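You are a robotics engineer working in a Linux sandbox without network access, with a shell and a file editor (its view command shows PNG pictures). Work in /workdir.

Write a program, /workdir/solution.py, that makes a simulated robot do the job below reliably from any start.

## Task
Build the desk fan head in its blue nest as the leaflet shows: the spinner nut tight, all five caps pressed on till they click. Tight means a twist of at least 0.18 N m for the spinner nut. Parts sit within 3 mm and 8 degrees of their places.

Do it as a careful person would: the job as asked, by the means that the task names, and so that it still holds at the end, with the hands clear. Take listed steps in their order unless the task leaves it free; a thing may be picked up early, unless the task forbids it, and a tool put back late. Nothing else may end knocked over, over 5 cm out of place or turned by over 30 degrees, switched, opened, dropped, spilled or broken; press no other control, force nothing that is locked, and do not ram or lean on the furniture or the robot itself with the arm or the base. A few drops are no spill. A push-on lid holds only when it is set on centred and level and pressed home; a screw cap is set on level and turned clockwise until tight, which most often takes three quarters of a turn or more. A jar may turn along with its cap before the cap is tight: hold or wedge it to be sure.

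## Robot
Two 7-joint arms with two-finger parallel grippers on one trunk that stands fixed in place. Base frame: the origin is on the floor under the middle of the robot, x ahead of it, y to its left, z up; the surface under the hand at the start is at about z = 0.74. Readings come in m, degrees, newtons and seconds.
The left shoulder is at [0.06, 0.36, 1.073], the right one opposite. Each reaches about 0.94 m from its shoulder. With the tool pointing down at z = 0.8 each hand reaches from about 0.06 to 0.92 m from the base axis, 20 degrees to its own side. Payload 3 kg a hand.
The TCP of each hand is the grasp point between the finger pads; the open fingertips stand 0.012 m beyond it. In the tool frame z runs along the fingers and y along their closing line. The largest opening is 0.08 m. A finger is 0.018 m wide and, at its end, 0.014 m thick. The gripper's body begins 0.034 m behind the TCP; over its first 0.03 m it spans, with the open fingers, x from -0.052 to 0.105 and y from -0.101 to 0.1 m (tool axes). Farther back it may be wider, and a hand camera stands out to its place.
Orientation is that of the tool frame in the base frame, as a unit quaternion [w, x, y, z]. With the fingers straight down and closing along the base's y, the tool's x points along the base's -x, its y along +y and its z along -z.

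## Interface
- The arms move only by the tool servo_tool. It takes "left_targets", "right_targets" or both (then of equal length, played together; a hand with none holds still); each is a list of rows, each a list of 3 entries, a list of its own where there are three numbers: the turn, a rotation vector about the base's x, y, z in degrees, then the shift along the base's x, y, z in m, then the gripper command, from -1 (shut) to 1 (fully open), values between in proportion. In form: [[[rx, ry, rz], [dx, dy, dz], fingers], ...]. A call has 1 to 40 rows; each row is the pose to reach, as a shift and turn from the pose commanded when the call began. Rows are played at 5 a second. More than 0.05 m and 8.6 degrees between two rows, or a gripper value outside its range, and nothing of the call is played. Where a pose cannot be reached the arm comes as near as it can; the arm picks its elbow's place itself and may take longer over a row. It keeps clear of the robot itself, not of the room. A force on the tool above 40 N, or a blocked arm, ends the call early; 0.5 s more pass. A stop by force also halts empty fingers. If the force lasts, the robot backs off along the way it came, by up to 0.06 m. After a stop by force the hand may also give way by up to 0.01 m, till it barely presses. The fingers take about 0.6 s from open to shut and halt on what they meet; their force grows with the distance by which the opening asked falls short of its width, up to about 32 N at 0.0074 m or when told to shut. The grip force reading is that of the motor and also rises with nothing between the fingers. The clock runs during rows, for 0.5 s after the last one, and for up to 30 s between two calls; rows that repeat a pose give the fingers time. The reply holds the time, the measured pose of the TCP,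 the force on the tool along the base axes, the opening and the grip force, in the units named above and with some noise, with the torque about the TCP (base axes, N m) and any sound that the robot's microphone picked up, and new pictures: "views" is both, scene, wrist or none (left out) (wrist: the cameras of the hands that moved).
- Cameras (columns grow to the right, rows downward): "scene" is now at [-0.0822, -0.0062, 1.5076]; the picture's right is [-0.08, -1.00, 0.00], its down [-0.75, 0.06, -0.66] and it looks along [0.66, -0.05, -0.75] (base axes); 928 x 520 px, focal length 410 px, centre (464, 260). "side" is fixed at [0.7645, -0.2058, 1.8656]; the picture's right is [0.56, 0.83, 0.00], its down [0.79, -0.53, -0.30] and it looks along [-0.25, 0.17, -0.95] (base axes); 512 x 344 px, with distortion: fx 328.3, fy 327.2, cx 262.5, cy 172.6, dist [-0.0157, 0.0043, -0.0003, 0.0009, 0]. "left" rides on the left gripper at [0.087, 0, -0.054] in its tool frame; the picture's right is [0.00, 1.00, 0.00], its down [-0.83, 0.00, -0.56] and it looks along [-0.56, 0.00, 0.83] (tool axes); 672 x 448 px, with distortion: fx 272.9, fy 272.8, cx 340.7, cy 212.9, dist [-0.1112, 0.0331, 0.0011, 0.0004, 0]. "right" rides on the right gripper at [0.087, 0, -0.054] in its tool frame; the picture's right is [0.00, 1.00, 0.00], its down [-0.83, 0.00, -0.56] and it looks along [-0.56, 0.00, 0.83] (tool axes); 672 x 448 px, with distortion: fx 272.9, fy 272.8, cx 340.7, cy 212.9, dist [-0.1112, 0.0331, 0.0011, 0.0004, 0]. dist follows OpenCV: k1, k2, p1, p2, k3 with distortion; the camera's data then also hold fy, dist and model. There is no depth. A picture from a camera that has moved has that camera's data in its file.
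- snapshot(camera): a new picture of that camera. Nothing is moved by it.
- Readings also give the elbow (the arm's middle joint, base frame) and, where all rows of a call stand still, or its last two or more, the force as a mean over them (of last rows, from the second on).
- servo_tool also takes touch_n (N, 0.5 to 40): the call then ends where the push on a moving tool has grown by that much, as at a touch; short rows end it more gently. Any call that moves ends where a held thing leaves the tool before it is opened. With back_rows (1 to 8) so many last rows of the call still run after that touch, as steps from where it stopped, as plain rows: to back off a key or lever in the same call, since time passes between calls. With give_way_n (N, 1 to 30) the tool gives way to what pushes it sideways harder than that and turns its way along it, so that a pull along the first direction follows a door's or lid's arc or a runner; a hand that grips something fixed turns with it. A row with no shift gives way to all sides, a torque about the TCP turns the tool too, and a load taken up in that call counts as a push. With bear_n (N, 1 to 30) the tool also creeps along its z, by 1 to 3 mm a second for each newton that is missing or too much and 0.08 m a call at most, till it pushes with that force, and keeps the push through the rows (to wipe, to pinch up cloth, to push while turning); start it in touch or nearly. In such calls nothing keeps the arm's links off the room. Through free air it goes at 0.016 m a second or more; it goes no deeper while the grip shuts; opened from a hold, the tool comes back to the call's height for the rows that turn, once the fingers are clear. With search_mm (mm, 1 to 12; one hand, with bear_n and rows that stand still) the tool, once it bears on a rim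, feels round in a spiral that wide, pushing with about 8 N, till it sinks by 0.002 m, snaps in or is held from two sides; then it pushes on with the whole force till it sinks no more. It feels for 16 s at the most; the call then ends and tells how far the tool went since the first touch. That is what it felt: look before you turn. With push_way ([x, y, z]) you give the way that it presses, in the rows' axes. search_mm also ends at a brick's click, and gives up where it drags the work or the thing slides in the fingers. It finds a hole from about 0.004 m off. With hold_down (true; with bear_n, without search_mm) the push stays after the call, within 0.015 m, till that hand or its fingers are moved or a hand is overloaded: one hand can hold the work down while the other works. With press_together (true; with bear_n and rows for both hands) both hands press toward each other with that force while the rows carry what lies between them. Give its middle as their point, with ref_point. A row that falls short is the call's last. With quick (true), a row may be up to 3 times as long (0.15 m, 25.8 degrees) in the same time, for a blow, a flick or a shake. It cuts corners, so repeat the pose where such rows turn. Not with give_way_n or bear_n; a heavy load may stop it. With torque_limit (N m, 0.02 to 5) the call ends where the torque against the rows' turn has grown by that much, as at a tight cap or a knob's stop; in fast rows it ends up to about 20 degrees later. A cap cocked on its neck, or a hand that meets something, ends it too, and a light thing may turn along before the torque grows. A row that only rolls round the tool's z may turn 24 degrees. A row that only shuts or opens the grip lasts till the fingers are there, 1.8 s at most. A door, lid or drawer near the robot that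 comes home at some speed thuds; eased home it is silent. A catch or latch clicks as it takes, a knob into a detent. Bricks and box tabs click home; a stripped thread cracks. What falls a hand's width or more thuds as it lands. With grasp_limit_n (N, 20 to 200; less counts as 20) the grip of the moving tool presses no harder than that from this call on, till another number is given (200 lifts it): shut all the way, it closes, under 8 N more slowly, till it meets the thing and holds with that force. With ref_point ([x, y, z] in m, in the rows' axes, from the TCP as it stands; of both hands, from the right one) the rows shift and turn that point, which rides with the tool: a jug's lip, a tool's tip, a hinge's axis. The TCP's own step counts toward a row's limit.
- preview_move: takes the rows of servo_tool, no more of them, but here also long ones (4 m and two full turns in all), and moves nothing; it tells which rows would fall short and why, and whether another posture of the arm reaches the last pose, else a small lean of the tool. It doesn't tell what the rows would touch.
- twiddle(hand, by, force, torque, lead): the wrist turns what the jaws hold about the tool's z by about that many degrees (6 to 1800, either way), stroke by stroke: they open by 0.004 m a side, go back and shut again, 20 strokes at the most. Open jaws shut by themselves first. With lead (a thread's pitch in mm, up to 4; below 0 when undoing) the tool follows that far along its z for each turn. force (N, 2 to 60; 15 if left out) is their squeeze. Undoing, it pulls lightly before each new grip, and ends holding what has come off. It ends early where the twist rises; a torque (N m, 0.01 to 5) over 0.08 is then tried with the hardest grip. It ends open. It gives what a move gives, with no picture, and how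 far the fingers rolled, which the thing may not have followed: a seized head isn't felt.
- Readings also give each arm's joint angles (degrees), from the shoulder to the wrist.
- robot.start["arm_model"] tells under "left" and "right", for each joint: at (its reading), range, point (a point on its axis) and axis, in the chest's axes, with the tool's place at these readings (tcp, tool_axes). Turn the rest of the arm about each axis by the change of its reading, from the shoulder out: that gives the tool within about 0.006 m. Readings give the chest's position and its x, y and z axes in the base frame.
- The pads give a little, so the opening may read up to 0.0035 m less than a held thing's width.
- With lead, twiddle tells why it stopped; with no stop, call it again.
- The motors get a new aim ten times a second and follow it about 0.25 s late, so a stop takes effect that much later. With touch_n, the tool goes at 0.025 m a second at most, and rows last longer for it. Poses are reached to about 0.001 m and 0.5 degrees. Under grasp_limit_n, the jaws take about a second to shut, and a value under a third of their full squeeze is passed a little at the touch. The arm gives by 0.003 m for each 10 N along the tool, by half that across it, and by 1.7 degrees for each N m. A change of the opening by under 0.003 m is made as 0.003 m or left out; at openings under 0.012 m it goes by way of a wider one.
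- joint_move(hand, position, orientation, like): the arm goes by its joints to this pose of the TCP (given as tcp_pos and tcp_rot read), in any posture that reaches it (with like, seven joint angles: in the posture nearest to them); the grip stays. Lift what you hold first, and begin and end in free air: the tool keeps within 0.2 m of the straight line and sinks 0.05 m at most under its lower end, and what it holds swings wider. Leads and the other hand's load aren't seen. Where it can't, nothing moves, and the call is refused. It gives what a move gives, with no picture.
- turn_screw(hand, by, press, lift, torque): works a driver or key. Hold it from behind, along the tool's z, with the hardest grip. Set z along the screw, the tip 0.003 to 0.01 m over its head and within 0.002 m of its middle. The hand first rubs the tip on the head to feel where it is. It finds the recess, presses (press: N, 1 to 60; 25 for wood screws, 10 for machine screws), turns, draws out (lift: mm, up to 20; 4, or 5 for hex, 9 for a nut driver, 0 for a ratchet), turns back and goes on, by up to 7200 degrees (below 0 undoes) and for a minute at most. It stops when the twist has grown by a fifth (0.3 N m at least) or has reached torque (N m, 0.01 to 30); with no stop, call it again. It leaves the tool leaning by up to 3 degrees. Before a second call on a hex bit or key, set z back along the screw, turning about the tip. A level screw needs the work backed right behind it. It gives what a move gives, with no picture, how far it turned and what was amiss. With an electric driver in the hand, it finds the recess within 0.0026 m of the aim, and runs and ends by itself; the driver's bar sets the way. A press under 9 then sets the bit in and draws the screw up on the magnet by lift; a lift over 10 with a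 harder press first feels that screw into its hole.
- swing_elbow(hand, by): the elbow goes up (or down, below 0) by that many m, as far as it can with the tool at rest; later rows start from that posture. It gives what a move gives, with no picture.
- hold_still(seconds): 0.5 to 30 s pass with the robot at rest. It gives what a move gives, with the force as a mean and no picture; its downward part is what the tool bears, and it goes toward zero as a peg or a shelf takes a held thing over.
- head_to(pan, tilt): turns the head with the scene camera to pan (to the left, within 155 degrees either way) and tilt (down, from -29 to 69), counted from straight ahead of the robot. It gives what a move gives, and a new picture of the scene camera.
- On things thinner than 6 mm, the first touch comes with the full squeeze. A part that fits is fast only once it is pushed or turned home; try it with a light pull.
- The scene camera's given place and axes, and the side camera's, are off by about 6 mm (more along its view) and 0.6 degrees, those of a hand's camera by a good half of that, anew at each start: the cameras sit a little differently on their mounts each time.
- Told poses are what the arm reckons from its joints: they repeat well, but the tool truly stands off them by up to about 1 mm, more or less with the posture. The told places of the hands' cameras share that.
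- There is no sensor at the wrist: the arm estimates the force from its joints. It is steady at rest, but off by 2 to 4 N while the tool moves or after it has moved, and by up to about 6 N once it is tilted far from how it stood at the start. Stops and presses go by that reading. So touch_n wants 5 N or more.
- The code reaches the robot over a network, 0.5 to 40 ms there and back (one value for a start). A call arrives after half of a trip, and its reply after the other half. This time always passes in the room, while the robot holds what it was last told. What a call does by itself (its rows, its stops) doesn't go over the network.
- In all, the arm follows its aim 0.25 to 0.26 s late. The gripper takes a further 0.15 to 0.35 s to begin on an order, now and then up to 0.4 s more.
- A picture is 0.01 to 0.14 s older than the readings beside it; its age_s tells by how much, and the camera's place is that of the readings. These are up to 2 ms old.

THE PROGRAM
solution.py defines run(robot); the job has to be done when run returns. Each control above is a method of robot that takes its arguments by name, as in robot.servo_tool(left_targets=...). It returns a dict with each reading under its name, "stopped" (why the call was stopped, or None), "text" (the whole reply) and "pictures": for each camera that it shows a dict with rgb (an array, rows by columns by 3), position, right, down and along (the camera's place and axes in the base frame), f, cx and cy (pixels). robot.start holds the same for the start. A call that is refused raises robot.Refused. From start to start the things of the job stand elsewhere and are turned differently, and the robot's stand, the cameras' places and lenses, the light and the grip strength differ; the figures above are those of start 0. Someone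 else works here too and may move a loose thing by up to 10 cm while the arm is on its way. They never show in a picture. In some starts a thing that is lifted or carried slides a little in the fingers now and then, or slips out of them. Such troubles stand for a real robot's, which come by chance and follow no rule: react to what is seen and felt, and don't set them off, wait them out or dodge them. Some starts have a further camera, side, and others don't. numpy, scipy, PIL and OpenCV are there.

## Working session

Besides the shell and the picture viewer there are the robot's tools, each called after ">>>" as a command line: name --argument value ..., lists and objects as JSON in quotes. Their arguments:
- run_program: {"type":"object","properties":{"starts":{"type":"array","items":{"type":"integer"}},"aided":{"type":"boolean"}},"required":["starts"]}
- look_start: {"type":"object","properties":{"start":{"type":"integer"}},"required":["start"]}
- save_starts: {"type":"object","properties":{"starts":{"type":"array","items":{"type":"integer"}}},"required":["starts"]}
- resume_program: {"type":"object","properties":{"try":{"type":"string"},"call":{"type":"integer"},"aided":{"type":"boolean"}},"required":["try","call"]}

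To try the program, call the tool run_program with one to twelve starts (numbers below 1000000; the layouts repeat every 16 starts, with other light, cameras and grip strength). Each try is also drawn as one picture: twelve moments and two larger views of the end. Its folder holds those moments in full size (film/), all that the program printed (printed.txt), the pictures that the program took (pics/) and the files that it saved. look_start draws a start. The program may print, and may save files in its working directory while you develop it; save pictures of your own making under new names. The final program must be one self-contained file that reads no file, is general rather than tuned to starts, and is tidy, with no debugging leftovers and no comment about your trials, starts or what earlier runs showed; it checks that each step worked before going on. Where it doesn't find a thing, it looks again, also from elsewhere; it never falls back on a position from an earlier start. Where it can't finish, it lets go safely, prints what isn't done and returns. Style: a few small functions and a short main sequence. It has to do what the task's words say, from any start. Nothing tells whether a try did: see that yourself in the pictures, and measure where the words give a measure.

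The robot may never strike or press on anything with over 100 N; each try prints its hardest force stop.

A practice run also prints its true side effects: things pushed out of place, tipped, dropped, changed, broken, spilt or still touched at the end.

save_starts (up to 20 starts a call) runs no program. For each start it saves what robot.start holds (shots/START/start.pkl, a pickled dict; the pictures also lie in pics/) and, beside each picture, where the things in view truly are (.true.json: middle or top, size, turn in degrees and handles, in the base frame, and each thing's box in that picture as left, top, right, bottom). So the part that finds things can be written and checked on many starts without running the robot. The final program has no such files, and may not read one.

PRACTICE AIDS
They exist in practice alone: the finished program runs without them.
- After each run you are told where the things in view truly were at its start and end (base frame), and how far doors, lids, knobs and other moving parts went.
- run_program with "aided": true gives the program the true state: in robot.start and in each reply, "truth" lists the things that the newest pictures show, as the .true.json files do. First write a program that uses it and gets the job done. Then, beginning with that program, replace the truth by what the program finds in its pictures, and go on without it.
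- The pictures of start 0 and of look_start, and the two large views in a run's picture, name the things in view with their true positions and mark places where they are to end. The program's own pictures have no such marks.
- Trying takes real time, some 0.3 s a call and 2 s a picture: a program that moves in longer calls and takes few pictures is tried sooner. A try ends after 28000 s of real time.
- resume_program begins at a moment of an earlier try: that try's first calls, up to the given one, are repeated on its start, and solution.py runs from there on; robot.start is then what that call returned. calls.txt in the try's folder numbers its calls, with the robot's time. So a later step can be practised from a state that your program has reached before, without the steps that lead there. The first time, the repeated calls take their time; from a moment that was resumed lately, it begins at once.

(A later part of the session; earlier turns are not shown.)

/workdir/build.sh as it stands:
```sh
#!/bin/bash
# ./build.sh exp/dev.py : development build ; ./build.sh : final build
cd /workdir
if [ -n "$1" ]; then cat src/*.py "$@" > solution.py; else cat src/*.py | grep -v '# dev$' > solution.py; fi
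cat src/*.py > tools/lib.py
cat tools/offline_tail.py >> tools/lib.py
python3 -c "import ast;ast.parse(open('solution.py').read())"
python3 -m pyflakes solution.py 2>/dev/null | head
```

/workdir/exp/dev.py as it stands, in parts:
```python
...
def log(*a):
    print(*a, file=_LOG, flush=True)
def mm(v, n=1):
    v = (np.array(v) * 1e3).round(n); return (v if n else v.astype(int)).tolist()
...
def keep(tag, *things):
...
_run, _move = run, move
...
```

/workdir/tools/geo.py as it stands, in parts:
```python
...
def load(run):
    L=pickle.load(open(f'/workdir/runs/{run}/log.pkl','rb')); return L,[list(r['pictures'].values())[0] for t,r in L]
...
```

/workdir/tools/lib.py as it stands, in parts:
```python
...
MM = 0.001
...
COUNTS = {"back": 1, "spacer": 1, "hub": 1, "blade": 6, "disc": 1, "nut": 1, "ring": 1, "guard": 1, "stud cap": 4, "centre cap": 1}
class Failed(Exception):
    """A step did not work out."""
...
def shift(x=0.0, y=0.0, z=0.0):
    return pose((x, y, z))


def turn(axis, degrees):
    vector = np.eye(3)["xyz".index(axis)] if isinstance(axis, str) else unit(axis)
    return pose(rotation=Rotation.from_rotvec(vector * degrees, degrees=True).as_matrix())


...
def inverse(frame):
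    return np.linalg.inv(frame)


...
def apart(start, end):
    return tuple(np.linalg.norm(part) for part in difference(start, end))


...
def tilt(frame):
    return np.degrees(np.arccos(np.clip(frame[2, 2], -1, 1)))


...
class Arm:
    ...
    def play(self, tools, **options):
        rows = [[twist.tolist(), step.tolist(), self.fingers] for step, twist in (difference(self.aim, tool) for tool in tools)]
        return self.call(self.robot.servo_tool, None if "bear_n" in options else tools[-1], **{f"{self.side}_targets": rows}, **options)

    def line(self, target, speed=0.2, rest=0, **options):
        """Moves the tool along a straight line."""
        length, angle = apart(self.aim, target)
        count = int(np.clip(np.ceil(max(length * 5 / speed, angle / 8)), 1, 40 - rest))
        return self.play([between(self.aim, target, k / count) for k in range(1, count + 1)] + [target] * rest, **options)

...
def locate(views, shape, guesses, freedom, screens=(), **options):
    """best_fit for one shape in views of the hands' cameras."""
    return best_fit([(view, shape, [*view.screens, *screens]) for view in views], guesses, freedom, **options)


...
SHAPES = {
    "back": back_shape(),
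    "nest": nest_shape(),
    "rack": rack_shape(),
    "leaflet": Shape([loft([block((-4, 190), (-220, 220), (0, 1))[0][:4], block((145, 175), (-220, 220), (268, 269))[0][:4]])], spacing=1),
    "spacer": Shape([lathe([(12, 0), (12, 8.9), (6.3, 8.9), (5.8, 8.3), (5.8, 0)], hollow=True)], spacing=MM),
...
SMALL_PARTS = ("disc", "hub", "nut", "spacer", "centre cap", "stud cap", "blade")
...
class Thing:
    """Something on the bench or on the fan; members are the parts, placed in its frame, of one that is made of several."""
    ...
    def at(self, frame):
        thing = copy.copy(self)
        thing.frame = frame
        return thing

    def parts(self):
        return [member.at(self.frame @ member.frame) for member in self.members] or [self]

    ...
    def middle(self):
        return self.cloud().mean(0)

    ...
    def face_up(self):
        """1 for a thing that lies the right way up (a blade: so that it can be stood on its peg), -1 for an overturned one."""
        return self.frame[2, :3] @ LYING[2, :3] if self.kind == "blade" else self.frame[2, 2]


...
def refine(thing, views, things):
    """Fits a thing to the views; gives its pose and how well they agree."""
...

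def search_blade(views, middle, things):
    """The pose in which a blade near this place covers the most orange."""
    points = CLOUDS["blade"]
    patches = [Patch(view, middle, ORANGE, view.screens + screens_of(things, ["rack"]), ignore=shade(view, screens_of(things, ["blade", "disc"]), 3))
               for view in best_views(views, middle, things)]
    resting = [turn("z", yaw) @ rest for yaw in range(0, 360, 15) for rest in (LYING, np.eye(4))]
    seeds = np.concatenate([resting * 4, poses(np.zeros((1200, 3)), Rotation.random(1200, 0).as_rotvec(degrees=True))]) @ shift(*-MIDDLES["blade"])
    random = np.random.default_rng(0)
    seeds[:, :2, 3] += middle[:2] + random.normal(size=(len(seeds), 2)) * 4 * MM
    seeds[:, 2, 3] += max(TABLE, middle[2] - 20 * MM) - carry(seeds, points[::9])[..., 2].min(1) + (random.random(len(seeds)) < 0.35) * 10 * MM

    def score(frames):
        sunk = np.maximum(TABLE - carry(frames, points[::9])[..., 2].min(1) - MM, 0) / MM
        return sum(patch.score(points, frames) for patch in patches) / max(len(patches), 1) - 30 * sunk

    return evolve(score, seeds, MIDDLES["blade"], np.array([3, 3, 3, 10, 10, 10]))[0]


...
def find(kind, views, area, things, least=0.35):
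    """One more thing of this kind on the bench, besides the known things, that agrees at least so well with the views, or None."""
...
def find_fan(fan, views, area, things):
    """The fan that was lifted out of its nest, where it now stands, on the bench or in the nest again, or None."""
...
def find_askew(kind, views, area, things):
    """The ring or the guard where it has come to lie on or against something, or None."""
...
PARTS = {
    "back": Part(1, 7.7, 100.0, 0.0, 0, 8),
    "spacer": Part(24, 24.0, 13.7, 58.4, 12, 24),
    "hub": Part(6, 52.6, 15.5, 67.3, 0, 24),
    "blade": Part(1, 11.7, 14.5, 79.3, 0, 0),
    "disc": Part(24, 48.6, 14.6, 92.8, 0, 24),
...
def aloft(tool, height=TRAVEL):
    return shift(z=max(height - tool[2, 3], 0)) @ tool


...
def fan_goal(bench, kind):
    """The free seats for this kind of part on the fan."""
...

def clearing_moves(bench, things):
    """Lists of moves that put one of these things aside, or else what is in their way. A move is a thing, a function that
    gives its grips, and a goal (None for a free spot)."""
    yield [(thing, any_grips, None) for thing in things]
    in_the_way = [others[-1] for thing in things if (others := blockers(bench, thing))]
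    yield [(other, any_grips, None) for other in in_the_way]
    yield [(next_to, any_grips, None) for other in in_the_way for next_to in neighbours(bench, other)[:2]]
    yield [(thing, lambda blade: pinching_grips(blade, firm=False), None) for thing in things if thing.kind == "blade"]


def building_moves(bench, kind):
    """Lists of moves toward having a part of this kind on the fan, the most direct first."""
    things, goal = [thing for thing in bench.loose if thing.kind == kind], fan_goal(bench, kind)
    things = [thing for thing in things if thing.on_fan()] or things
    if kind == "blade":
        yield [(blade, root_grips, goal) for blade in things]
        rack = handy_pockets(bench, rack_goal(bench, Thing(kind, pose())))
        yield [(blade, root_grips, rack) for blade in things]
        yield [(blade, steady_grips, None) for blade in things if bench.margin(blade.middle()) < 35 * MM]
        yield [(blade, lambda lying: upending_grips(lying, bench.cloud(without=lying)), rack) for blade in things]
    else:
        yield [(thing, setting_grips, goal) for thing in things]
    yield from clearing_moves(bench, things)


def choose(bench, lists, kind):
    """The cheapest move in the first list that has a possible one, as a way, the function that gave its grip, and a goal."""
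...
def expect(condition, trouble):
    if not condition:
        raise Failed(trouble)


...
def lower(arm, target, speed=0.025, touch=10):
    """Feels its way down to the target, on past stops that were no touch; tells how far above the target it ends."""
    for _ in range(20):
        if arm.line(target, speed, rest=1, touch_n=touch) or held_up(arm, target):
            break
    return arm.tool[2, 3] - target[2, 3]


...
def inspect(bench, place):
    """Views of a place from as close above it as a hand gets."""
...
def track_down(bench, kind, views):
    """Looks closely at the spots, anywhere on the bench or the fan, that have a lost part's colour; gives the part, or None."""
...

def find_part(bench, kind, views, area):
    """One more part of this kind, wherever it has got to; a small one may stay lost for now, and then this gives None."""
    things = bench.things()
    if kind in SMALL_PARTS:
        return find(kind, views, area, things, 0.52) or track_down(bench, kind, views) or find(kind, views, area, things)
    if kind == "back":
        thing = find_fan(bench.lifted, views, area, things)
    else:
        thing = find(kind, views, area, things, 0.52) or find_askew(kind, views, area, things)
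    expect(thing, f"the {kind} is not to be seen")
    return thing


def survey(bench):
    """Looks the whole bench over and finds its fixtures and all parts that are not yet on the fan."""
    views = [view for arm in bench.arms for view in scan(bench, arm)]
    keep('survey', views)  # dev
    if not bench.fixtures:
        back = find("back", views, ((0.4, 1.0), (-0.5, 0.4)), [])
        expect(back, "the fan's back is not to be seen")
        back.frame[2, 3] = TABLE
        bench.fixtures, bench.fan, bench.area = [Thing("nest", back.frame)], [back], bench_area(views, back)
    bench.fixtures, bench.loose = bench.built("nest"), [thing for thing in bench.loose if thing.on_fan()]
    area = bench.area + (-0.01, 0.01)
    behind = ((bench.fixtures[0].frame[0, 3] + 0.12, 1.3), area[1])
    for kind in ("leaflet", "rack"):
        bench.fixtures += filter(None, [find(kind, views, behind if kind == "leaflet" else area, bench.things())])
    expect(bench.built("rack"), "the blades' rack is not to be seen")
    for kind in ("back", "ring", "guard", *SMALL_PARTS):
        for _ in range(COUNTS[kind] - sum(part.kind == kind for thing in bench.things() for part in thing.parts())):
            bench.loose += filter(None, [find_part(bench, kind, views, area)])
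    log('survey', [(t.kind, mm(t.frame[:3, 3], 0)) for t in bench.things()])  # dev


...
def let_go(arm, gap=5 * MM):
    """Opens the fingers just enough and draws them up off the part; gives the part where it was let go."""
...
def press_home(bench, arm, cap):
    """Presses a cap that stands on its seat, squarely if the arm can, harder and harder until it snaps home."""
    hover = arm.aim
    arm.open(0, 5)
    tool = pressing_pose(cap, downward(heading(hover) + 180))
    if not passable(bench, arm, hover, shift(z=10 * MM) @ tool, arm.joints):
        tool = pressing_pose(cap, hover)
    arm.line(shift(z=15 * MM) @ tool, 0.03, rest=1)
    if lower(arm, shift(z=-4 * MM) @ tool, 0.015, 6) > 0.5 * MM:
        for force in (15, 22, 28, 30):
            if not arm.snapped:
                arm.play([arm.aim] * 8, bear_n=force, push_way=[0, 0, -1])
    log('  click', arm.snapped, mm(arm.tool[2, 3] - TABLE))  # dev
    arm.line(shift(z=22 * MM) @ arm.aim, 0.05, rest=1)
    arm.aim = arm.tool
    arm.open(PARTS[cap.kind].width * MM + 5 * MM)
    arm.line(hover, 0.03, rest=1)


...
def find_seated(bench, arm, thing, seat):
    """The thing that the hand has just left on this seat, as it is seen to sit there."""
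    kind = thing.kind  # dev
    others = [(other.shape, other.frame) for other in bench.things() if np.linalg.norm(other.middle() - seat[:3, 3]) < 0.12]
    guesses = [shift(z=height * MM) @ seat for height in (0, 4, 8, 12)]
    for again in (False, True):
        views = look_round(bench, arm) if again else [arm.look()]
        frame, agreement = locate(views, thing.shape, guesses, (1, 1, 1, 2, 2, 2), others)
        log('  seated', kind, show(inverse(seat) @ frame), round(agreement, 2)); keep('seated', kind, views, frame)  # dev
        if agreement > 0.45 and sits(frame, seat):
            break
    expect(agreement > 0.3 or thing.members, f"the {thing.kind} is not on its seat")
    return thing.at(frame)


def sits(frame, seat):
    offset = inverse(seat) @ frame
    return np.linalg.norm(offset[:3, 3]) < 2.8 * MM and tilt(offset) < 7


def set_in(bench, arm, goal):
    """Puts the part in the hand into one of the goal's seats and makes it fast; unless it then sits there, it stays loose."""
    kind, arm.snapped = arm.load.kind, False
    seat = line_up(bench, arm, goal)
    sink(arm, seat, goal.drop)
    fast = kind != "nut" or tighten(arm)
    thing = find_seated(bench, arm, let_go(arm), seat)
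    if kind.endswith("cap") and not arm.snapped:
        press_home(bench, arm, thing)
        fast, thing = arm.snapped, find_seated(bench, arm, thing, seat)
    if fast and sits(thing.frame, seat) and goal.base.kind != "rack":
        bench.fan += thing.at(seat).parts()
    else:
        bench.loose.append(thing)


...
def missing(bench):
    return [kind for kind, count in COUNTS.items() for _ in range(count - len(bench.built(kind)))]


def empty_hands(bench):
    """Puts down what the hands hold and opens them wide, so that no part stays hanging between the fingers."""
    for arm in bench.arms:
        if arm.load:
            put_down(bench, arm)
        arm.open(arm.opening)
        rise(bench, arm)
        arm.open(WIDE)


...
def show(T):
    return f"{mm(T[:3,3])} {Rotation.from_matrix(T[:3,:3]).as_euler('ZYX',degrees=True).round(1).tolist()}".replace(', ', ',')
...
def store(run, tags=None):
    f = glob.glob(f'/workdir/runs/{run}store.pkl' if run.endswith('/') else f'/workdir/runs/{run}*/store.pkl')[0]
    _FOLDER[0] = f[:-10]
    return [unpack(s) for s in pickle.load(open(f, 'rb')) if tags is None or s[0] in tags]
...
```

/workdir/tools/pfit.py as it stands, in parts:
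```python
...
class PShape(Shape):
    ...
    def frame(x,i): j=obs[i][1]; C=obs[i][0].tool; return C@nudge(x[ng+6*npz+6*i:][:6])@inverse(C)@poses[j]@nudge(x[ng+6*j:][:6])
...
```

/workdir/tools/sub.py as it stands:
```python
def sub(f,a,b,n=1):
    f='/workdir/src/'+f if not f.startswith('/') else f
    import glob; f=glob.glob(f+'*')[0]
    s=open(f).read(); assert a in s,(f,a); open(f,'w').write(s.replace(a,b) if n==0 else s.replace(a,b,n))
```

```bash
cd /workdir && grep -h "cand blade" runs/06[034]*/log.txt runs/05[12]*/log.txt | awk '{print $NF}' | awk '{b=int($1*20)/20; c[b]++} END{for(k in c) print k, c[k]}' | sort -n | tr '\n' ';'; cd tools; cat > v1.py <<'E'
from lib import *
import os,sys
nxt={'back':'spacer','spacer':'hub','blade':'disc','disc':'nut','guard':'centre cap'}
for run in ['064_start101','064_start108','064_start100','063_start92']:
    A=store(run+'/',['seated','state','see'])
    seen=set()
    for i,s in enumerate(A):
        if s[0]=='state': st=s; continue
        fan=[Thing(*t) for t in st[3]]; fix=[Thing(*t) for t in st[2]]
        if s[0]=='see' and s[1]!='back': continue
        tests=[]
        if s[1] in nxt and (s[1]!='blade' or len(fan)==8 and s[3][2,3]>0.8): tests.append((nxt[s[1]],fan+[Thing(s[1],s[3])],'absent'))
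        if s[1] in nxt.values(): tests.append((s[1],fan,'THERE'))
        for kind,f,lab in tests:
            things=fix+f; t0=time.time()
            seat=f[0].frame@shift(z=PARTS[kind].seat*MM)
            r=[refine(Thing(kind,seat@shift(z=h*MM)@turn('z',y)),s[2],things) for h in (0,4,8,12,16,20) for y in ((0,30) if kind=='hub' else (0,))]
            fr,a=max(r,key=lambda e:e[1])
            others=[(o.shape,o.frame) for o in f]
            f2,a2=locate(s[2],SHAPES[kind],[seat@shift(z=h*MM)@turn('z',30) for h in range(0,21,4)],(1,1,1,2,2,2),others)
            print(run[9:],s[0],kind,lab,len(s[2]),'refine %.2f'%a,show(inverse(seat)@fr),'| locate %.2f'%a2,show(inverse(seat)@f2))
E
python3 v1.py
```

```text
0 45;0.05 118;0.1 54;0.15 21;0.2 7;0.25 3;0.3 1;0.35 1;0.5 16;0.55 31;0.6 48;0.65 62;0.7 110;0.75 240;0.8 293;0.85 44;101 see spacer absent 3 refine 0.44 [0.6,-0.0,-1.5] [-1.1,-12.0,3.4] | locate 0.45 [0.3,-0.2,-1.7] [30.1,-1.6,-0.9]
101 see spacer absent 3 refine 0.42 [-0.1,0.2,-1.8] [0.6,2.1,-0.4] | locate 0.47 [-0.0,0.1,-1.6] [29.9,0.5,-0.2]
101 seated spacer absent 1 refine 0.51 [0.1,1.3,-0.8] [-0.2,-0.8,20.3] | locate 0.50 [0.0,-0.1,-0.6] [30.1,-0.1,0.3]
101 see spacer absent 3 refine 0.57 [-0.5,-0.0,-0.6] [-1.6,0.5,0.0] | locate 0.71 [-0.7,0.2,-0.3] [30.1,0.4,1.5]
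101 see spacer absent 3 refine 0.55 [-0.0,0.1,-1.5] [0.4,-2.2,-2.7] | locate 0.72 [-0.5,0.7,-0.3] [30.1,-0.8,1.6]
101 seated spacer absent 1 refine 0.77 [0.1,-2.0,2.5] [1.5,-1.6,-0.7] | locate 0.85 [-0.5,-0.6,0.6] [30.1,-0.4,0.3]
101 see spacer absent 3 refine 0.65 [-0.2,-0.0,-0.6] [-1.8,-1.9,0.9] | locate 0.76 [-0.3,-0.1,-0.6] [30.1,-1.7,-0.3]
101 see spacer absent 3 refine 0.59 [0.1,0.1,-0.1] [2.3,0.1,1.3] | locate 0.72 [0.1,0.2,-0.1] [29.9,-0.8,1.2]
101 seated spacer absent 1 refine 0.73 [0.1,-1.0,1.6] [-0.8,-0.3,0.1] | locate 0.94 [0.1,-0.3,0.5] [30.0,-0.0,0.5]
101 see spacer absent 3 refine 0.65 [-0.4,-0.2,-0.3] [1.5,2.0,-1.8] | locate 0.74 [-0.3,-0.3,-0.1] [30.0,2.5,-0.4]
101 see spacer absent 3 refine 0.56 [0.1,0.1,0.1] [2.6,1.0,0.1] | locate 0.66 [0.1,0.1,-0.2] [29.8,1.5,-0.1]
101 seated spacer absent 1 refine 0.76 [-1.1,-1.7,3.1] [-1.5,0.7,0.4] | locate 0.81 [0.0,-0.6,0.9] [29.9,-0.5,0.6]
108 see spacer absent 3 refine 0.39 [1.5,-2.0,-6.2] [0.5,-7.1,-11.0] | locate 0.35 [0.4,-0.4,-1.7] [30.0,2.2,-0.3]
108 see spacer absent 3 refine 0.43 [1.8,-0.4,-3.9] [-1.3,-12.2,-0.7] | locate 0.45 [0.3,-0.0,-1.3] [30.0,-0.5,-0.0]
108 seated spacer absent 1 refine 0.55 [2.0,-0.4,-2.4] [1.3,-16.5,0.2] | locate 0.50 [0.0,-0.0,-0.3] [30.1,0.2,-0.3]
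108 seated hub absent 1 refine 0.38 [-0.4,1.0,15.2] [-1.3,-1.4,-0.7] | locate 0.36 [0.8,0.0,-0.5] [31.2,0.1,0.4]
108 seated spacer THERE 1 refine 0.79 [0.2,1.6,-2.5] [-0.5,-0.3,2.3] | locate 0.92 [0.5,0.4,-1.3] [30.2,-0.4,0.7]
108 seated hub THERE 1 refine 0.86 [0.0,-0.3,0.1] [29.9,0.2,-0.2] | locate 0.87 [0.0,-0.3,0.1] [29.9,0.2,-0.2]
108 seated disc absent 1 refine 0.27 [-0.3,0.5,-1.7] [0.7,3.5,-3.0] | locate 0.27 [0.2,-0.4,-0.7] [30.0,1.5,-1.4]
108 seated nut absent 1 refine 0.31 [-1.6,-1.3,13.7] [0.7,3.4,-7.8] | locate 0.23 [-1.0,0.3,19.6] [30.0,-0.2,-0.5]
108 seated disc THERE 1 refine 0.68 [1.4,-0.1,0.5] [0.7,0.1,-0.1] | locate 0.70 [1.3,0.0,0.4] [30.1,0.0,0.0]
108 seated nut THERE 1 refine 0.85 [-0.4,0.2,-0.0] [1.0,-0.2,-0.6] | locate 0.85 [-0.4,0.2,0.0] [30.2,-0.1,-0.7]
108 seated centre cap absent 1 refine 0.20 [0.6,-0.7,15.8] [-1.2,1.9,-3.4] | locate 0.19 [0.1,-0.4,11.6] [30.0,0.8,-0.3]
108 seated centre cap THERE 1 refine 0.96 [-0.0,-1.8,1.8] [-1.0,-0.1,-0.2] | locate 0.96 [0.2,-1.8,1.6] [29.9,-0.2,-0.2]
108 seated centre cap THERE 1 refine 0.97 [-0.1,-1.5,0.5] [-0.2,-0.2,-0.1] | locate 0.96 [0.0,-1.5,0.4] [29.9,-0.2,-0.1]
100 see spacer absent 3 refine 0.42 [-0.8,-0.4,-2.7] [-3.6,5.4,-2.3] | locate 0.41 [-0.5,-0.3,-1.7] [29.8,0.5,-0.2]
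100 see spacer absent 3 refine 0.38 [-1.0,-0.3,-3.4] [-2.1,10.2,-1.8] | locate 0.41 [-0.3,-0.2,-1.5] [30.0,0.9,0.2]
100 seated spacer absent 1 refine 0.58 [-0.8,-0.4,0.1] [-1.1,23.3,-8.5] | locate 0.47 [0.1,-0.0,-0.4] [30.0,0.4,0.3]
100 seated hub absent 1 refine 0.36 [0.4,-0.5,17.4] [3.1,-2.1,-0.2] | locate 0.32 [0.6,-0.2,-0.5] [31.3,-0.1,-1.8]
100 seated spacer THERE 1 refine 0.74 [1.7,-0.2,-0.9] [0.1,0.7,1.1] | locate 0.91 [1.7,-0.3,-0.7] [30.0,0.4,1.3]
100 seated hub THERE 1 refine 0.82 [0.6,-0.8,0.3] [29.8,0.0,-0.0] | locate 0.85 [0.5,-0.8,0.3] [29.9,0.0,-0.0]
100 seated disc absent 1 refine 0.21 [-0.4,1.0,1.4] [0.2,-1.7,-3.6] | locate 0.20 [-0.5,1.0,0.3] [30.0,-0.3,-0.2]
100 seated nut absent 1 refine 0.29 [8.6,-2.2,3.7] [0.5,-12.6,2.8] | locate 0.20 [-0.2,-0.2,-0.3] [29.9,0.3,0.3]
100 seated disc THERE 1 refine 0.54 [-0.1,-0.7,1.1] [-1.2,-0.4,-0.4] | locate 0.58 [0.0,-0.7,0.9] [29.9,-0.2,-0.6]
100 seated nut THERE 1 refine 0.86 [-1.0,-0.5,-0.1] [1.5,1.4,-0.5] | locate 0.77 [-0.0,-0.5,-0.9] [30.2,0.4,0.2]
100 seated centre cap absent 1 refine 0.15 [-0.6,1.0,0.3] [-0.3,-3.2,-0.2] | locate 0.14 [-0.6,0.5,-0.3] [30.0,-0.3,-0.9]
100 seated centre cap THERE 1 refine 0.91 [0.0,1.4,2.2] [0.9,-0.1,0.1] | locate 0.92 [0.4,1.6,1.6] [30.0,-0.5,-0.1]
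100 seated centre cap THERE 1 refine 0.95 [0.3,1.7,0.5] [-1.1,-0.2,-0.0] | locate 0.95 [0.3,1.6,0.6] [30.0,-0.1,-0.2]
92 see spacer absent 3 refine 0.42 [1.3,-1.6,-5.3] [3.1,-7.9,-10.8] | locate 0.37 [0.2,-0.6,-1.6] [29.9,-1.0,0.1]
92 see spacer absent 3 refine 0.46 [0.4,0.5,-2.0] [0.7,-1.1,5.3] | locate 0.44 [0.3,0.3,-1.6] [30.0,-0.6,1.3]
92 seated spacer absent 1 refine 0.46 [1.1,0.9,-2.1] [-0.7,-3.4,4.2] | locate 0.49 [0.1,-0.1,-0.4] [29.9,-0.1,0.1]
92 seated hub absent 1 refine 0.42 [-0.4,0.4,20.3] [28.3,-1.8,0.6] | locate 0.44 [-0.5,0.2,20.4] [29.9,-1.5,0.6]
92 seated spacer THERE 1 refine 0.74 [-0.3,0.8,-0.8] [1.1,-0.1,1.9] | locate 0.89 [-0.1,0.1,-0.3] [30.0,-0.7,0.9]
92 seated hub THERE 1 refine 0.89 [0.5,-0.2,0.2] [30.1,-0.3,0.5] | locate 0.94 [0.5,-0.2,0.2] [30.1,-0.3,0.5]
92 seated disc absent 1 refine 0.23 [0.8,-0.4,-4.0] [-2.8,-3.3,-3.7] | locate 0.24 [0.4,0.1,3.7] [30.1,-0.1,-0.8]
92 seated nut absent 1 refine 0.25 [0.9,0.4,19.8] [-0.2,-2.8,1.5] | locate 0.23 [0.1,0.3,16.1] [30.0,-0.4,-0.9]
92 seated disc THERE 1 refine 0.58 [1.4,-0.8,0.9] [0.4,-0.5,0.1] | locate 0.60 [1.4,-0.8,1.0] [30.1,-0.4,-0.1]
92 seated nut THERE 1 refine 0.84 [-1.2,0.6,-0.0] [2.2,0.2,-0.3] | locate 0.85 [-1.2,0.7,-0.1] [29.9,0.3,-0.2]
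92 seated centre cap absent 1 refine 0.27 [0.3,-1.4,14.2] [-0.7,6.6,-1.9] | locate 0.21 [-0.0,0.1,-0.0] [30.0,0.5,0.1]
92 seated centre cap THERE 1 refine 0.95 [-0.9,-0.3,3.5] [-0.7,0.0,-0.0] | locate 0.94 [-1.4,-0.2,3.0] [30.1,0.3,0.3]
92 seated centre cap THERE 1 refine 0.97 [-0.3,0.0,2.5] [0.1,0.1,0.1] | locate 0.96 [-0.7,0.2,2.1] [29.8,0.3,0.4]
```

```bash
cd /workdir/tools && cat > e1.py <<'E'
from sub import sub
sub('85','''    others = [(other.shape, other.frame) for other in bench.things() if np.linalg.norm(other.middle() - seat[:3, 3]) < 0.12]
    guesses = [shift(z=height * MM) @ seat for height in (0, 4, 8, 12)]
    for again''','''    for again''')
sub('85','''locate(views, thing.shape, guesses, (1, 1, 1, 2, 2, 2), others)''','''fit_seated(thing.at(seat), views, bench.things())''')
sub('70','''def search_blade(views, middle, things):''','''def fit_seated(thing, views, things):
    """Like refine, for a thing that is on its seat or has stuck on the way down to it."""
    others = [(other.shape, other.frame) for other in things if np.linalg.norm(other.middle() - thing.frame[:3, 3]) < 0.12]
    return locate(views, thing.shape, [shift(z=height * MM) @ thing.frame for height in (0, 4, 8, 12)], (1, 1, 1, 2, 2, 2), others)


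def search_blade(views, middle, things):''')
sub('85','''def sits(frame, seat):
    offset = inverse(seat) @ frame
    return np.linalg.norm(offset[:3, 3]) < 2.8 * MM and tilt(offset) < 7
''','''def sits(frame, seat):
    distance, angle = apart(frame, seat)
    return distance < 2.8 * MM and angle < 7.6
''')
sub('80','''def find_part(bench, kind, views, area):
    """One more part of this kind, wherever it has got to; a small one may stay lost for now, and then this gives None."""
    things = bench.things()
    if kind in SMALL_PARTS:
        return find(kind, views, area, things, 0.52) or track_down(bench, kind, views) or find(kind, views, area, things)
    if kind == "back":
        thing = find_fan(bench.lifted, views, area, things)
    else:
        thing = find(kind, views, area, things, 0.52) or find_askew(kind, views, area, things)
    expect(thing, f"the {kind} is not to be seen")
    return thing
''','''def find_on_seat(bench, kind):
    """The part that is wanted next in the fan's middle, if it has fallen there by itself, or None."""
    if kind != missing(bench)[0] or COUNTS[kind] > 1:
        return None
    goal = fan_goal(bench, kind)
    thing = Thing(kind, goal.base.frame @ goal.seats[0])
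    views = inspect(bench, thing.middle())
    frame, agreement = fit_seated(thing, views, bench.things())
    log('  onseat', kind, show(inverse(thing.frame) @ frame), round(agreement, 2), len(views)); keep('seated', kind, views, frame)  # dev
    return thing.at(frame) if agreement > 0.55 else None


def find_part(bench, kind, views, area):
    """One more part of this kind, wherever it has got to; a small one may stay lost for now, and then this gives None."""
    things = bench.things()
    if kind == "back":
        thing = find_fan(bench.lifted, views, area, things)
    else:
        thing = find(kind, views, area, things, 0.52) or find_on_seat(bench, kind)
        if kind in SMALL_PARTS:
            return thing or track_down(bench, kind, views) or find(kind, views, area, things, 0.3)
        thing = thing or find_askew(kind, views, area, things)
    expect(thing, f"the {kind} is not to be seen")
    return thing
''')
sub('90','''def empty_hands(bench):''','''def count_in(bench, kind):
    """Takes a part of this kind as built if it has fallen right into its seat and needs no fastening."""
    goal = fan_goal(bench, kind)
    for thing, seat in itertools.product(bench.loose, goal.base.frame @ goal.seats):
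        if thing.kind == kind and not kind.endswith(("nut", "cap")) and sits(thing.frame, seat):
            log('COUNTED IN', kind)  # dev
            bench.loose.remove(thing)
            bench.fan += thing.at(seat).parts()
            return


def empty_hands(bench):''')
sub('90','''    survey(bench)
    if bench.setbacks % 5''','''    survey(bench)
    count_in(bench, missing(bench)[0])
    if bench.setbacks % 5''')
sub('76','''    yield from clearing_moves(bench, things)


def choose''','''    yield from clearing_moves(bench, things or propped(bench))


def choose''')
sub('76','''def clearing_moves(bench, things):''','''def propped(bench):
    """The loose blades that neither stand nor lie flat, so that a lost part may be under them."""
    return [thing for thing in bench.loose if thing.kind == "blade" and tilt(thing.frame) > 20 and thing.face_up() < 0.98]


def clearing_moves(bench, things):''')
sub('85','''    if kind.endswith("cap") and not arm.snapped:''','''    if kind.endswith("cap"):''')
sub('85','''            if not arm.snapped:
                arm.play([arm.aim] * 8, bear_n=force, push_way=[0, 0, -1])
''','''            arm.play([arm.aim] * 8, bear_n=force, push_way=[0, 0, -1])
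            if arm.snapped:
                break
''')
E
python3 e1.py; cd ..; cat > exp/d1.py <<'E'

_sink = sink
_done = set()
def sink(arm, seat, drop):
    kind = arm.load.kind
    if kind in _done or kind == 'blade' and seat[2, 3] < 0.8:
        return _sink(arm, seat, drop)
    _done.add(kind)
    tool = seat @ inverse(arm.load.frame)
    h = _RNG.uniform(0.2, 1) * (arm.aim[2, 3] - tool[2, 3] - drop) + drop
    log('DROP', kind, mm(h))
    arm.line(aloft(tool, arm.aim[2, 3]), 0.02, rest=1)
    lower(arm, shift(z=h) @ tool, 0.01, 6)
    let_go(arm)
    raise Failed(f'dropped the {kind}')
def experiment(robot):
    global _RNG
    _RNG = np.random.default_rng(int(robot.start['left_tcp_pos'][0] * 1e4))
    _run(robot)
E
./build.sh exp/dev.py exp/d1.py; grep -h "^  seated" runs/06[034]*/log.txt | python3 -c "
import sys,re,numpy as np
for l in sys.stdin:
    p,r=[eval(x) for x in re.findall(r'\[.*?\]',l)]
    if np.linalg.norm(r)>5.5: print(l.strip())
"
```

```text
seated hub [-0.1,-0.2,0.6] [5.7,0.1,0.0] 0.85
seated blade [0.0,-1.8,0.0] [-4.9,2.0,2.9] 0.76
```

>>> run_program --starts '[96,98,89,91]' --aided true

```text
start 96: the program ran to its end; ended at 2686 s after 1567 calls; force stops 0; side effects: none; picture: runs/065_start96/film.png
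truly, at the start (base frame, m): spacer ring middle [0.434, -0.072, 0.744], turned -28.0 degrees; impeller hub middle [0.46, -0.312, 0.746], turned 11.0 degrees; fan blade middle [0.483, 0.357, 0.752], turned -51.0 degrees; fan blade middle [0.471, 0.265, 0.769], turned 0.0 degrees; fan blade middle [0.471, 0.215, 0.769], turned 0.0 degrees; fan blade middle [0.471, 0.165, 0.769], turned 0.0 degrees; fan blade middle [0.471, 0.115, 0.769], turned 0.0 degrees; fan blade middle [0.512, -0.211, 0.748], turned 132.0 degrees; clamp disc middle [0.484, -0.549, 0.744], turned -75.0 degrees; rim ring middle [0.705, 0.139, 0.755], turned -102.0 degrees; wire front guard middle [0.685, -0.282, 0.759], turned 89.0 degrees; spinner nut middle [0.468, -0.382, 0.748], turned -65.0 degrees; stud cap middle [0.548, 0.099, 0.747], turned -74.0 degrees; stud cap middle [0.404, -0.192, 0.747], turned 44.0 degrees; stud cap middle [0.484, -0.1, 0.747], turned 122.0 degrees; stud cap middle [0.56, -0.311, 0.747], turned 62.0 degrees
truly, at the end (base frame, m): spacer ring middle [0.605, -0.07, 0.802], turned 106.0 degrees; impeller hub middle [0.605, -0.07, 0.813], turned -90.0 degrees; fan blade middle [0.605, -0.113, 0.827], turned -90.0 degrees; fan blade middle [0.605, -0.027, 0.826], turned 90.0 degrees; fan blade middle [0.643, -0.091, 0.827], turned -30.0 degrees; fan blade middle [0.568, -0.092, 0.826], turned -150.0 degrees; fan blade middle [0.643, -0.049, 0.826], turned 29.0 degrees; fan blade middle [0.568, -0.048, 0.826], turned 149.0 degrees; clamp disc middle [0.605, -0.069, 0.837], turned 164.0 degrees; rim ring middle [0.605, -0.07, 0.829], turned 180.0 degrees; wire front guard middle [0.606, -0.07, 0.863], turned 180.0 degrees; spinner nut middle [0.605, -0.07,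 0.85], turned 1.0 degrees; stud cap middle [0.669, -0.006, 0.855], turned 17.0 degrees; stud cap middle [0.669, -0.134, 0.855], turned 18.0 degrees; stud cap middle [0.541, -0.006, 0.855], turned 72.0 degrees; stud cap middle [0.541, -0.134, 0.855], turned -177.0 degrees
dropped the spacer
dropped the hub
dropped the blade
the blade has slipped out of the fingers
dropped the disc
dropped the nut
dropped the ring
dropped the guard
dropped the stud cap
the stud cap is not where it was
dropped the centre cap
the fan head is built

start 98: the program ran to its end; ended at 2814 s after 1629 calls; force stops 0; side effects: none; picture: runs/065_start98/film.png
truly, at the start (base frame, m): spacer ring middle [0.556, -0.15, 0.744], turned -115.0 degrees; impeller hub middle [0.597, -0.374, 0.746], turned 89.0 degrees; fan blade middle [0.626, 0.227, 0.752], turned -164.0 degrees; fan blade middle [0.571, 0.165, 0.769], turned 0.0 degrees; fan blade middle [0.532, 0.312, 0.748], turned -102.0 degrees; fan blade middle [0.646, 0.167, 0.748], turned 71.0 degrees; fan blade middle [0.563, -0.318, 0.748], turned 180.0 degrees; fan blade middle [0.571, -0.035, 0.769], turned 0.0 degrees; clamp disc middle [0.735, -0.545, 0.744], turned 107.0 degrees; rim ring middle [0.781, 0.077, 0.755], turned 93.0 degrees; wire front guard middle [0.784, -0.376, 0.759], turned 92.0 degrees; spinner nut middle [0.507, -0.006, 0.748], turned -59.0 degrees; stud cap middle [0.636, -0.303, 0.747], turned 43.0 degrees; stud cap middle [0.523, -0.197, 0.747], turned -140.0 degrees; stud cap middle [0.56, -0.455, 0.747], turned -122.0 degrees; stud cap middle [0.574, -0.105, 0.747], turned 33.0 degrees
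truly, at the end (base frame, m): spacer ring middle [0.705, -0.17, 0.802], turned 2.0 degrees; impeller hub middle [0.705, -0.171, 0.813], turned -90.0 degrees; fan blade middle [0.705, -0.214, 0.826], turned -90.0 degrees; fan blade middle [0.667, -0.149, 0.826], turned 150.0 degrees; fan blade middle [0.667, -0.192, 0.826], turned -150.0 degrees; fan blade middle [0.742, -0.149, 0.826], turned 30.0 degrees; fan blade middle [0.705, -0.127, 0.826], turned 90.0 degrees; fan blade middle [0.742, -0.193, 0.826], turned -30.0 degrees; clamp disc middle [0.705, -0.171, 0.837], turned -58.0 degrees; rim ring middle [0.705, -0.17, 0.829], turned -90.0 degrees; wire front guard middle [0.705, -0.171, 0.863], turned -90.0 degrees; spinner nut middle [0.705, -0.17, 0.85], turned 41.0 degrees; stud cap middle [0.641, -0.234, 0.855], turned -2.0 degrees; stud cap middle [0.769, -0.235, 0.855], turned -36.0 degrees; stud cap middle [0.641, -0.106, 0.855], turned 25.0 degrees; stud cap middle [0.769, -0.107, 0.855], turned 121.0 degrees
dropped the spacer
dropped the hub
dropped the blade
the blade cannot be set in as it is held
dropped the disc
dropped the nut
dropped the ring
dropped the guard
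dropped the stud cap
dropped the centre cap
the fan head is built

start 89: the program ran to its end; ended at 3314 s after 1927 calls; force stops 0; side effects: none; picture: runs/065_start89/film.png
truly, at the start (base frame, m): spacer ring middle [0.583, -0.256, 0.744], turned 87.0 degrees; impeller hub middle [0.548, -0.319, 0.746], turned -20.0 degrees; fan blade middle [0.537, 0.507, 0.748], turned -112.0 degrees; fan blade middle [0.521, 0.315, 0.769], turned 0.0 degrees; fan blade middle [0.462, 0.223, 0.749], turned -94.0 degrees; fan blade middle [0.799, 0.092, 0.748], turned -128.0 degrees; fan blade middle [0.573, 0.161, 0.751], turned -133.0 degrees; fan blade middle [0.497, -0.026, 0.748], turned -3.0 degrees; clamp disc middle [0.735, -0.487, 0.744], turned 7.0 degrees; rim ring middle [0.729, 0.32, 0.755], turned -111.0 degrees; wire front guard middle [0.716, -0.296, 0.759], turned -78.0 degrees; spinner nut middle [0.679, 0.126, 0.748], turned -130.0 degrees; stud cap middle [0.515, -0.088, 0.747], turned 74.0 degrees; stud cap middle [0.568, -0.188, 0.747], turned -15.0 degrees; stud cap middle [0.58, -0.141, 0.747], turned 73.0 degrees; stud cap middle [0.474, -0.415, 0.747], turned -73.0 degrees
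truly, at the end (base frame, m): spacer ring middle [0.655, -0.021, 0.802], turned 152.0 degrees; impeller hub middle [0.655, -0.021, 0.813], turned -31.0 degrees; fan blade middle [0.655, -0.064, 0.826], turned -91.0 degrees; fan blade middle [0.693, 0.001, 0.826], turned 29.0 degrees; fan blade middle [0.618, -0.042, 0.826], turned -150.0 degrees; fan blade middle [0.693, -0.042, 0.826], turned -31.0 degrees; fan blade middle [0.655, 0.023, 0.826], turned 89.0 degrees; fan blade middle [0.618, 0.001, 0.826], turned 149.0 degrees; clamp disc middle [0.655, -0.02, 0.837], turned 42.0 degrees; rim ring middle [0.655, -0.021, 0.829], turned -90.0 degrees; wire front guard middle [0.656, -0.021, 0.863], turned 0.0 degrees; spinner nut middle [0.655, -0.02, 0.85], turned 159.0 degrees; stud cap middle [0.591, -0.084, 0.855], turned 92.0 degrees; stud cap middle [0.719, 0.043, 0.855], turned 24.0 degrees; stud cap middle [0.591, 0.044, 0.855], turned 151.0 degrees; stud cap middle [0.719, -0.085, 0.855], turned -101.0 degrees
dropped the spacer
dropped the hub
dropped the blade
the blade is caught on something
the blade has gone past its seat
dropped the disc
dropped the nut
dropped the ring
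dropped the guard
the guard does not go in
the stud cap is not where it was
dropped the stud cap
dropped the centre cap
the fan head is built

start 91: the program ran to its end; ended at 3534 s after 2016 calls; force stops 0; side effects: none; picture: runs/065_start91/film.png
truly, at the start (base frame, m): spacer ring middle [0.447, -0.516, 0.744], turned -80.0 degrees; impeller hub middle [0.439, -0.321, 0.746], turned 50.0 degrees; fan blade middle [0.421, 0.265, 0.769], turned 0.0 degrees; fan blade middle [0.421, 0.215, 0.769], turned 0.0 degrees; fan blade middle [0.497, 0.239, 0.748], turned -96.0 degrees; fan blade middle [0.399, 0.4, 0.748], turned 76.0 degrees; fan blade middle [0.446, 0.085, 0.756], turned 154.0 degrees; fan blade middle [0.61, 0.316, 0.748], turned 136.0 degrees; clamp disc middle [0.422, -0.591, 0.744], turned -110.0 degrees; rim ring middle [0.639, 0.138, 0.755], turned -85.0 degrees; wire front guard middle [0.652, -0.419, 0.759], turned 114.0 degrees; spinner nut middle [0.444, -0.429, 0.748], turned 123.0 degrees; stud cap middle [0.708, -0.19, 0.747], turned -176.0 degrees; stud cap middle [0.383, -0.077, 0.747], turned -70.0 degrees; stud cap middle [0.495, -0.422, 0.747], turned -38.0 degrees; stud cap middle [0.445, -0.122, 0.747], turned 141.0 degrees
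truly, at the end (base frame, m): spacer ring middle [0.555, -0.12, 0.802], turned -92.0 degrees; impeller hub middle [0.555, -0.12, 0.813], turned 149.0 degrees; fan blade middle [0.592, -0.143, 0.826], turned -31.0 degrees; fan blade middle [0.518, -0.142, 0.826], turned -151.0 degrees; fan blade middle [0.556, -0.077, 0.826], turned 89.0 degrees; fan blade middle [0.593, -0.099, 0.826], turned 29.0 degrees; fan blade middle [0.554, -0.164, 0.826], turned -91.0 degrees; fan blade middle [0.518, -0.099, 0.826], turned 149.0 degrees; clamp disc middle [0.555, -0.121, 0.837], turned 66.0 degrees; rim ring middle [0.555, -0.12, 0.829], turned -91.0 degrees; wire front guard middle [0.556, -0.12, 0.863], turned -1.0 degrees; spinner nut middle [0.555, -0.12, 0.85], turned 89.0 degrees; stud cap middle [0.62, -0.057, 0.855], turned -59.0 degrees; stud cap middle [0.492, -0.055, 0.855], turned -70.0 degrees; stud cap middle [0.618, -0.185, 0.855], turned 77.0 degrees; stud cap middle [0.49, -0.183, 0.855], turned 90.0 degrees
dropped the spacer
dropped the hub
dropped the blade
the fingers did not get hold of the blade
dropped the disc
dropped the nut
dropped the ring
the guard has slipped out of the fingers
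dropped the guard
dropped the stud cap
the stud cap is not on its seat
dropped the centre cap
the fan head is built
```

```bash
cd /workdir; for s in 96 98 89 91; do echo "== $s"; grep -v '^  #' runs/065_start$s/log.txt | grep -E -A1 "^DROP|onseat|COUNTED|tracked|askew|^FAILED [^d]" | grep -E "^DROP|onseat|COUNTED|tracked|askew|^FAILED [^d]|true" | sed -E 's/ +/ /g' | awk '/^DROP/{printf "\n"} {printf "%s |", $0}'; echo; done
```

```text
== 96

DROP spacer 25.2 | onseat spacer [-0.2,0.2,0.2] [-0.0,-2.1,-0.9] 0.82 3 | true [0.1, -0.6, -0.4] tilt 0 2 |COUNTED IN spacer |
DROP hub 37.2 | onseat hub [0.2,-0.0,0.2] [0.4,-0.1,-0.3] 0.95 3 | true [-0.7, -0.1, 0.0] tilt 0 0 |COUNTED IN hub |
DROP blade 27.1 | tracked blade [618.9,-78.6,825.7] [-104.0,25.5,-71.0] 0.75 3 | true [-1.3, -0.1, -0.8] tilt 73 73 |FAILED the blade has slipped out of the fingers |
DROP disc 19.2 | onseat disc [1.3,0.8,1.0] [0.1,-0.1,-0.0] 0.68 3 | true [-0.5, -0.3, 0.2] tilt 0 0 |COUNTED IN disc |
DROP nut 24.7 | onseat nut [0.3,0.9,6.5] [0.5,0.4,-0.1] 0.8 3 | true [-0.3, -0.5, 0.9] tilt 0 0 |
DROP ring 38.5 | onseat ring [-0.4,0.5,-0.4] [-0.5,0.2,0.1] 0.62 3 | true [-0.7, -1.0, 0.1] tilt 0 0 |COUNTED IN ring |
DROP guard 16.3 | onseat guard [-0.9,-0.1,-0.0] [-0.0,0.3,0.2] 0.72 3 | true [-0.1, -0.8, 0.6] tilt 0 0 |COUNTED IN guard |
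DROP stud cap 18.7 | tracked stud cap [542.7,-134.3,849.1] [-0.3,0.3,1.0] 0.85 3 | true [-0.7, -0.6, 0.9] tilt 0 1 |FAILED the stud cap is not where it was |
DROP centre cap 14.3 | onseat centre cap [0.9,0.7,2.2] [0.2,-0.5,-0.1] 0.93 3 |
== 98

DROP spacer 29.2 | onseat spacer [0.1,-0.3,-0.6] [-0.0,-1.9,1.1] 0.83 3 | true [-0.6, 0.2, 0.2] tilt 0 2 |COUNTED IN spacer |
DROP hub 28.8 | onseat hub [0.3,-0.8,-0.4] [0.0,-0.3,-0.4] 0.93 3 | true [-0.0, 0.4, 0.4] tilt 0 0 |COUNTED IN hub |
DROP blade 29.4 | tracked blade [711.5,-160.0,826.7] [28.4,29.7,-67.3] 0.67 3 | true [-1.3, -0.1, -0.3] tilt 70 70 |FAILED the blade cannot be set in as it is held |
DROP disc 15.3 | onseat disc [-0.7,0.6,0.5] [0.1,-1.0,0.4] 0.67 3 | true [-0.5, 0.1, 0.4] tilt 0 1 |COUNTED IN disc |
DROP nut 16.6 | onseat nut [0.1,-0.0,6.8] [-0.1,0.4,0.2] 0.79 3 | true [-0.1, 0.3, 0.5] tilt 0 0 |
DROP ring 22.6 | onseat ring [-0.4,0.6,-0.3] [-0.3,0.1,-0.0] 0.71 3 | true [-0.3, -0.1, -0.3] tilt 0 0 |COUNTED IN ring |
DROP guard 12.0 | onseat guard [0.8,-0.1,0.6] [-0.1,0.1,-0.3] 0.72 3 | true [-0.4, -0.9, 0.1] tilt 0 0 |COUNTED IN guard |
DROP stud cap 9.0 | tracked stud cap [642.4,-234.9,849.5] [-0.9,-0.5,-0.1] 0.9 3 | true [-0.3, -0.1, 0.5] tilt 0 0 |
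DROP centre cap 14.0 | onseat centre cap [0.5,-0.3,2.2] [0.1,-0.0,0.1] 0.93 3 |
== 89

DROP spacer 27.5 | onseat spacer [-0.5,-1.0,-0.5] [-0.0,-2.2,0.7] 0.84 3 | true [-0.3, 0.1, 0.3] tilt 0 2 |COUNTED IN spacer |
DROP hub 35.5 | onseat hub [-0.3,-0.1,-0.5] [0.8,-0.3,0.5] 0.88 3 | true [0.2, 0.0, 0.5] tilt 0 1 |COUNTED IN hub |
DROP blade 19.2 | tracked blade [584.6,183.0,748.4] [-132.4,3.0,-63.0] 0.82 3 | true [-0.1, -0.5, -0.3] tilt 62 63 | tracked blade [671.9,-10.9,818.2] [30.3,0.9,0.3] 0.69 3 | true [-0.3, 1.1, 0.5] tilt 2 1 |COUNTED IN blade |FAILED the blade is caught on something | tracked blade [584.8,182.8,748.0] [-132.9,2.7,-62.6] 0.81 3 | true [-0.2, -0.8, -0.2] tilt 62 63 |FAILED the blade has gone past its seat |
DROP disc 25.2 | onseat disc [0.8,-1.3,0.8] [0.2,-1.6,0.0] 0.72 3 | true [-0.4, -0.3, 0.2] tilt 0 2 |COUNTED IN disc |
DROP nut 12.6 | onseat nut [0.2,0.9,6.8] [0.1,-0.1,-0.1] 0.73 3 | true [-0.3, -0.5, 0.9] tilt 0 0 |
DROP ring 40.3 | onseat ring [-0.4,-0.2,0.8] [-0.5,0.2,-0.2] 0.59 3 | true [-0.6, -0.1, -0.1] tilt 0 0 |COUNTED IN ring |
DROP guard 19.2 | onseat guard [-0.2,-0.7,13.5] [-0.1,-0.1,-0.0] 0.69 3 | true [-0.4, 0.2, 0.5] tilt 0 0 |FAILED the guard does not go in |FAILED the stud cap is not where it was |
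DROP stud cap 11.0 | tracked stud cap [591.2,43.5,849.3] [120.4,0.4,-0.2] 0.89 3 | true [0.1, 1.2, 0.7] tilt 0 0 |
DROP centre cap 5.6 | onseat centre cap [0.6,-0.0,2.1] [0.1,-1.0,-0.2] 0.92 3 |
== 91
 tracked stud cap [444.7,-121.2,740.3] [0.0,-0.0,-0.0] 0.84 3 | true [0.4, -0.8, -0.3] tilt 0 0 |
DROP spacer 57.6 | onseat spacer [-0.6,-1.0,-0.2] [0.2,-0.5,-0.7] 0.71 3 | true [-0.0, 0.2, 0.0] tilt 0 1 | tracked stud cap [444.4,-121.3,740.2] [0.0,-0.0,-0.0] 0.87 3 | true [0.6, -0.7, -0.2] tilt 0 0 |COUNTED IN spacer |
DROP hub 32.8 | onseat hub [-0.1,0.2,-0.4] [0.1,-0.1,-0.5] 0.89 3 | true [0.2, 0.3, 0.2] tilt 0 0 |COUNTED IN hub |
DROP blade 27.8 | tracked stud cap [444.7,-121.1,739.9] [-0.0,-0.0,-0.0] 0.83 3 | true [0.4, -0.9, 0.1] tilt 0 0 | tracked blade [541.7,-125.8,827.9] [-136.7,38.9,-51.9] 0.72 3 | true [1.4, -0.4, 0.3] tilt 61 61 |FAILED the fingers did not get hold of the blade |
DROP disc 20.6 | onseat disc [0.7,-0.5,1.3] [0.1,-0.7,-0.6] 0.64 3 | true [0.2, -0.4, -0.2] tilt 0 1 | tracked stud cap [444.5,-121.3,739.8] [0.0,-0.0,-0.0] 0.85 3 | true [0.5, -0.7, 0.2] tilt 0 0 |COUNTED IN disc |
DROP nut 25.8 | onseat nut [-0.7,-0.6,7.0] [0.0,0.4,0.8] 0.79 3 | true [0.2, 0.4, 0.4] tilt 0 1 | tracked stud cap [444.6,-121.3,739.6] [0.0,-0.0,-0.0] 0.87 3 | true [0.4, -0.7, 0.4] tilt 0 0 |
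DROP ring 51.0 | onseat ring [-0.1,-0.6,-0.3] [-0.3,0.2,-0.1] 0.59 3 | true [-0.5, 0.1, -0.6] tilt 0 0 | tracked stud cap [444.8,-121.1,739.8] [0.0,-0.0,0.0] 0.84 3 | true [0.2, -0.9, 0.2] tilt 0 0 |COUNTED IN ring |FAILED the guard has slipped out of the fingers | tracked stud cap [444.6,-121.1,739.4] [0.0,-0.0,-0.0] 0.87 3 | true [0.4, -0.9, 0.6] tilt 0 0 |
DROP guard 41.7 | onseat guard [0.4,-1.5,1.1] [-0.2,0.2,0.2] 0.69 3 | true [0.4, 0.4, 0.0] tilt 0 0 | tracked stud cap [444.7,-121.0,739.8] [-0.0,-0.0,0.0] 0.58 3 | true [0.3, -1.0, 0.2] tilt 0 0 |COUNTED IN guard |
DROP stud cap 15.6 | tracked stud cap [618.8,-56.7,849.5] [-0.2,-0.4,-0.2] 0.84 3 | true [0.3, 0.6, 0.5] tilt 0 0 | tracked stud cap [444.8,-120.9,740.4] [0.0,-0.0,-0.0] 0.6 3 | true [0.2, -1.1, -0.4] tilt 0 0 |FAILED the stud cap is not on its seat | tracked stud cap [498.4,-174.1,850.8] [-3.5,-19.5,17.8] 0.8 3 | true [-0.0, -0.8, 0.1] tilt 28 26 | tracked stud cap [383.7,-77.4,739.7] [-0.0,-0.0,-0.0] 0.86 3 | true [-0.7, 0.4, 0.3] tilt 0 0 | tracked stud cap [444.8,-121.0,740.0] [0.0,-0.0,0.0] 0.6 3 | true [0.2, -1.0, -0.0] tilt 0 0 |
DROP centre cap 7.3 | onseat centre cap [-0.5,-1.3,2.0] [0.1,-1.1,-0.1] 0.83 3 |
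```

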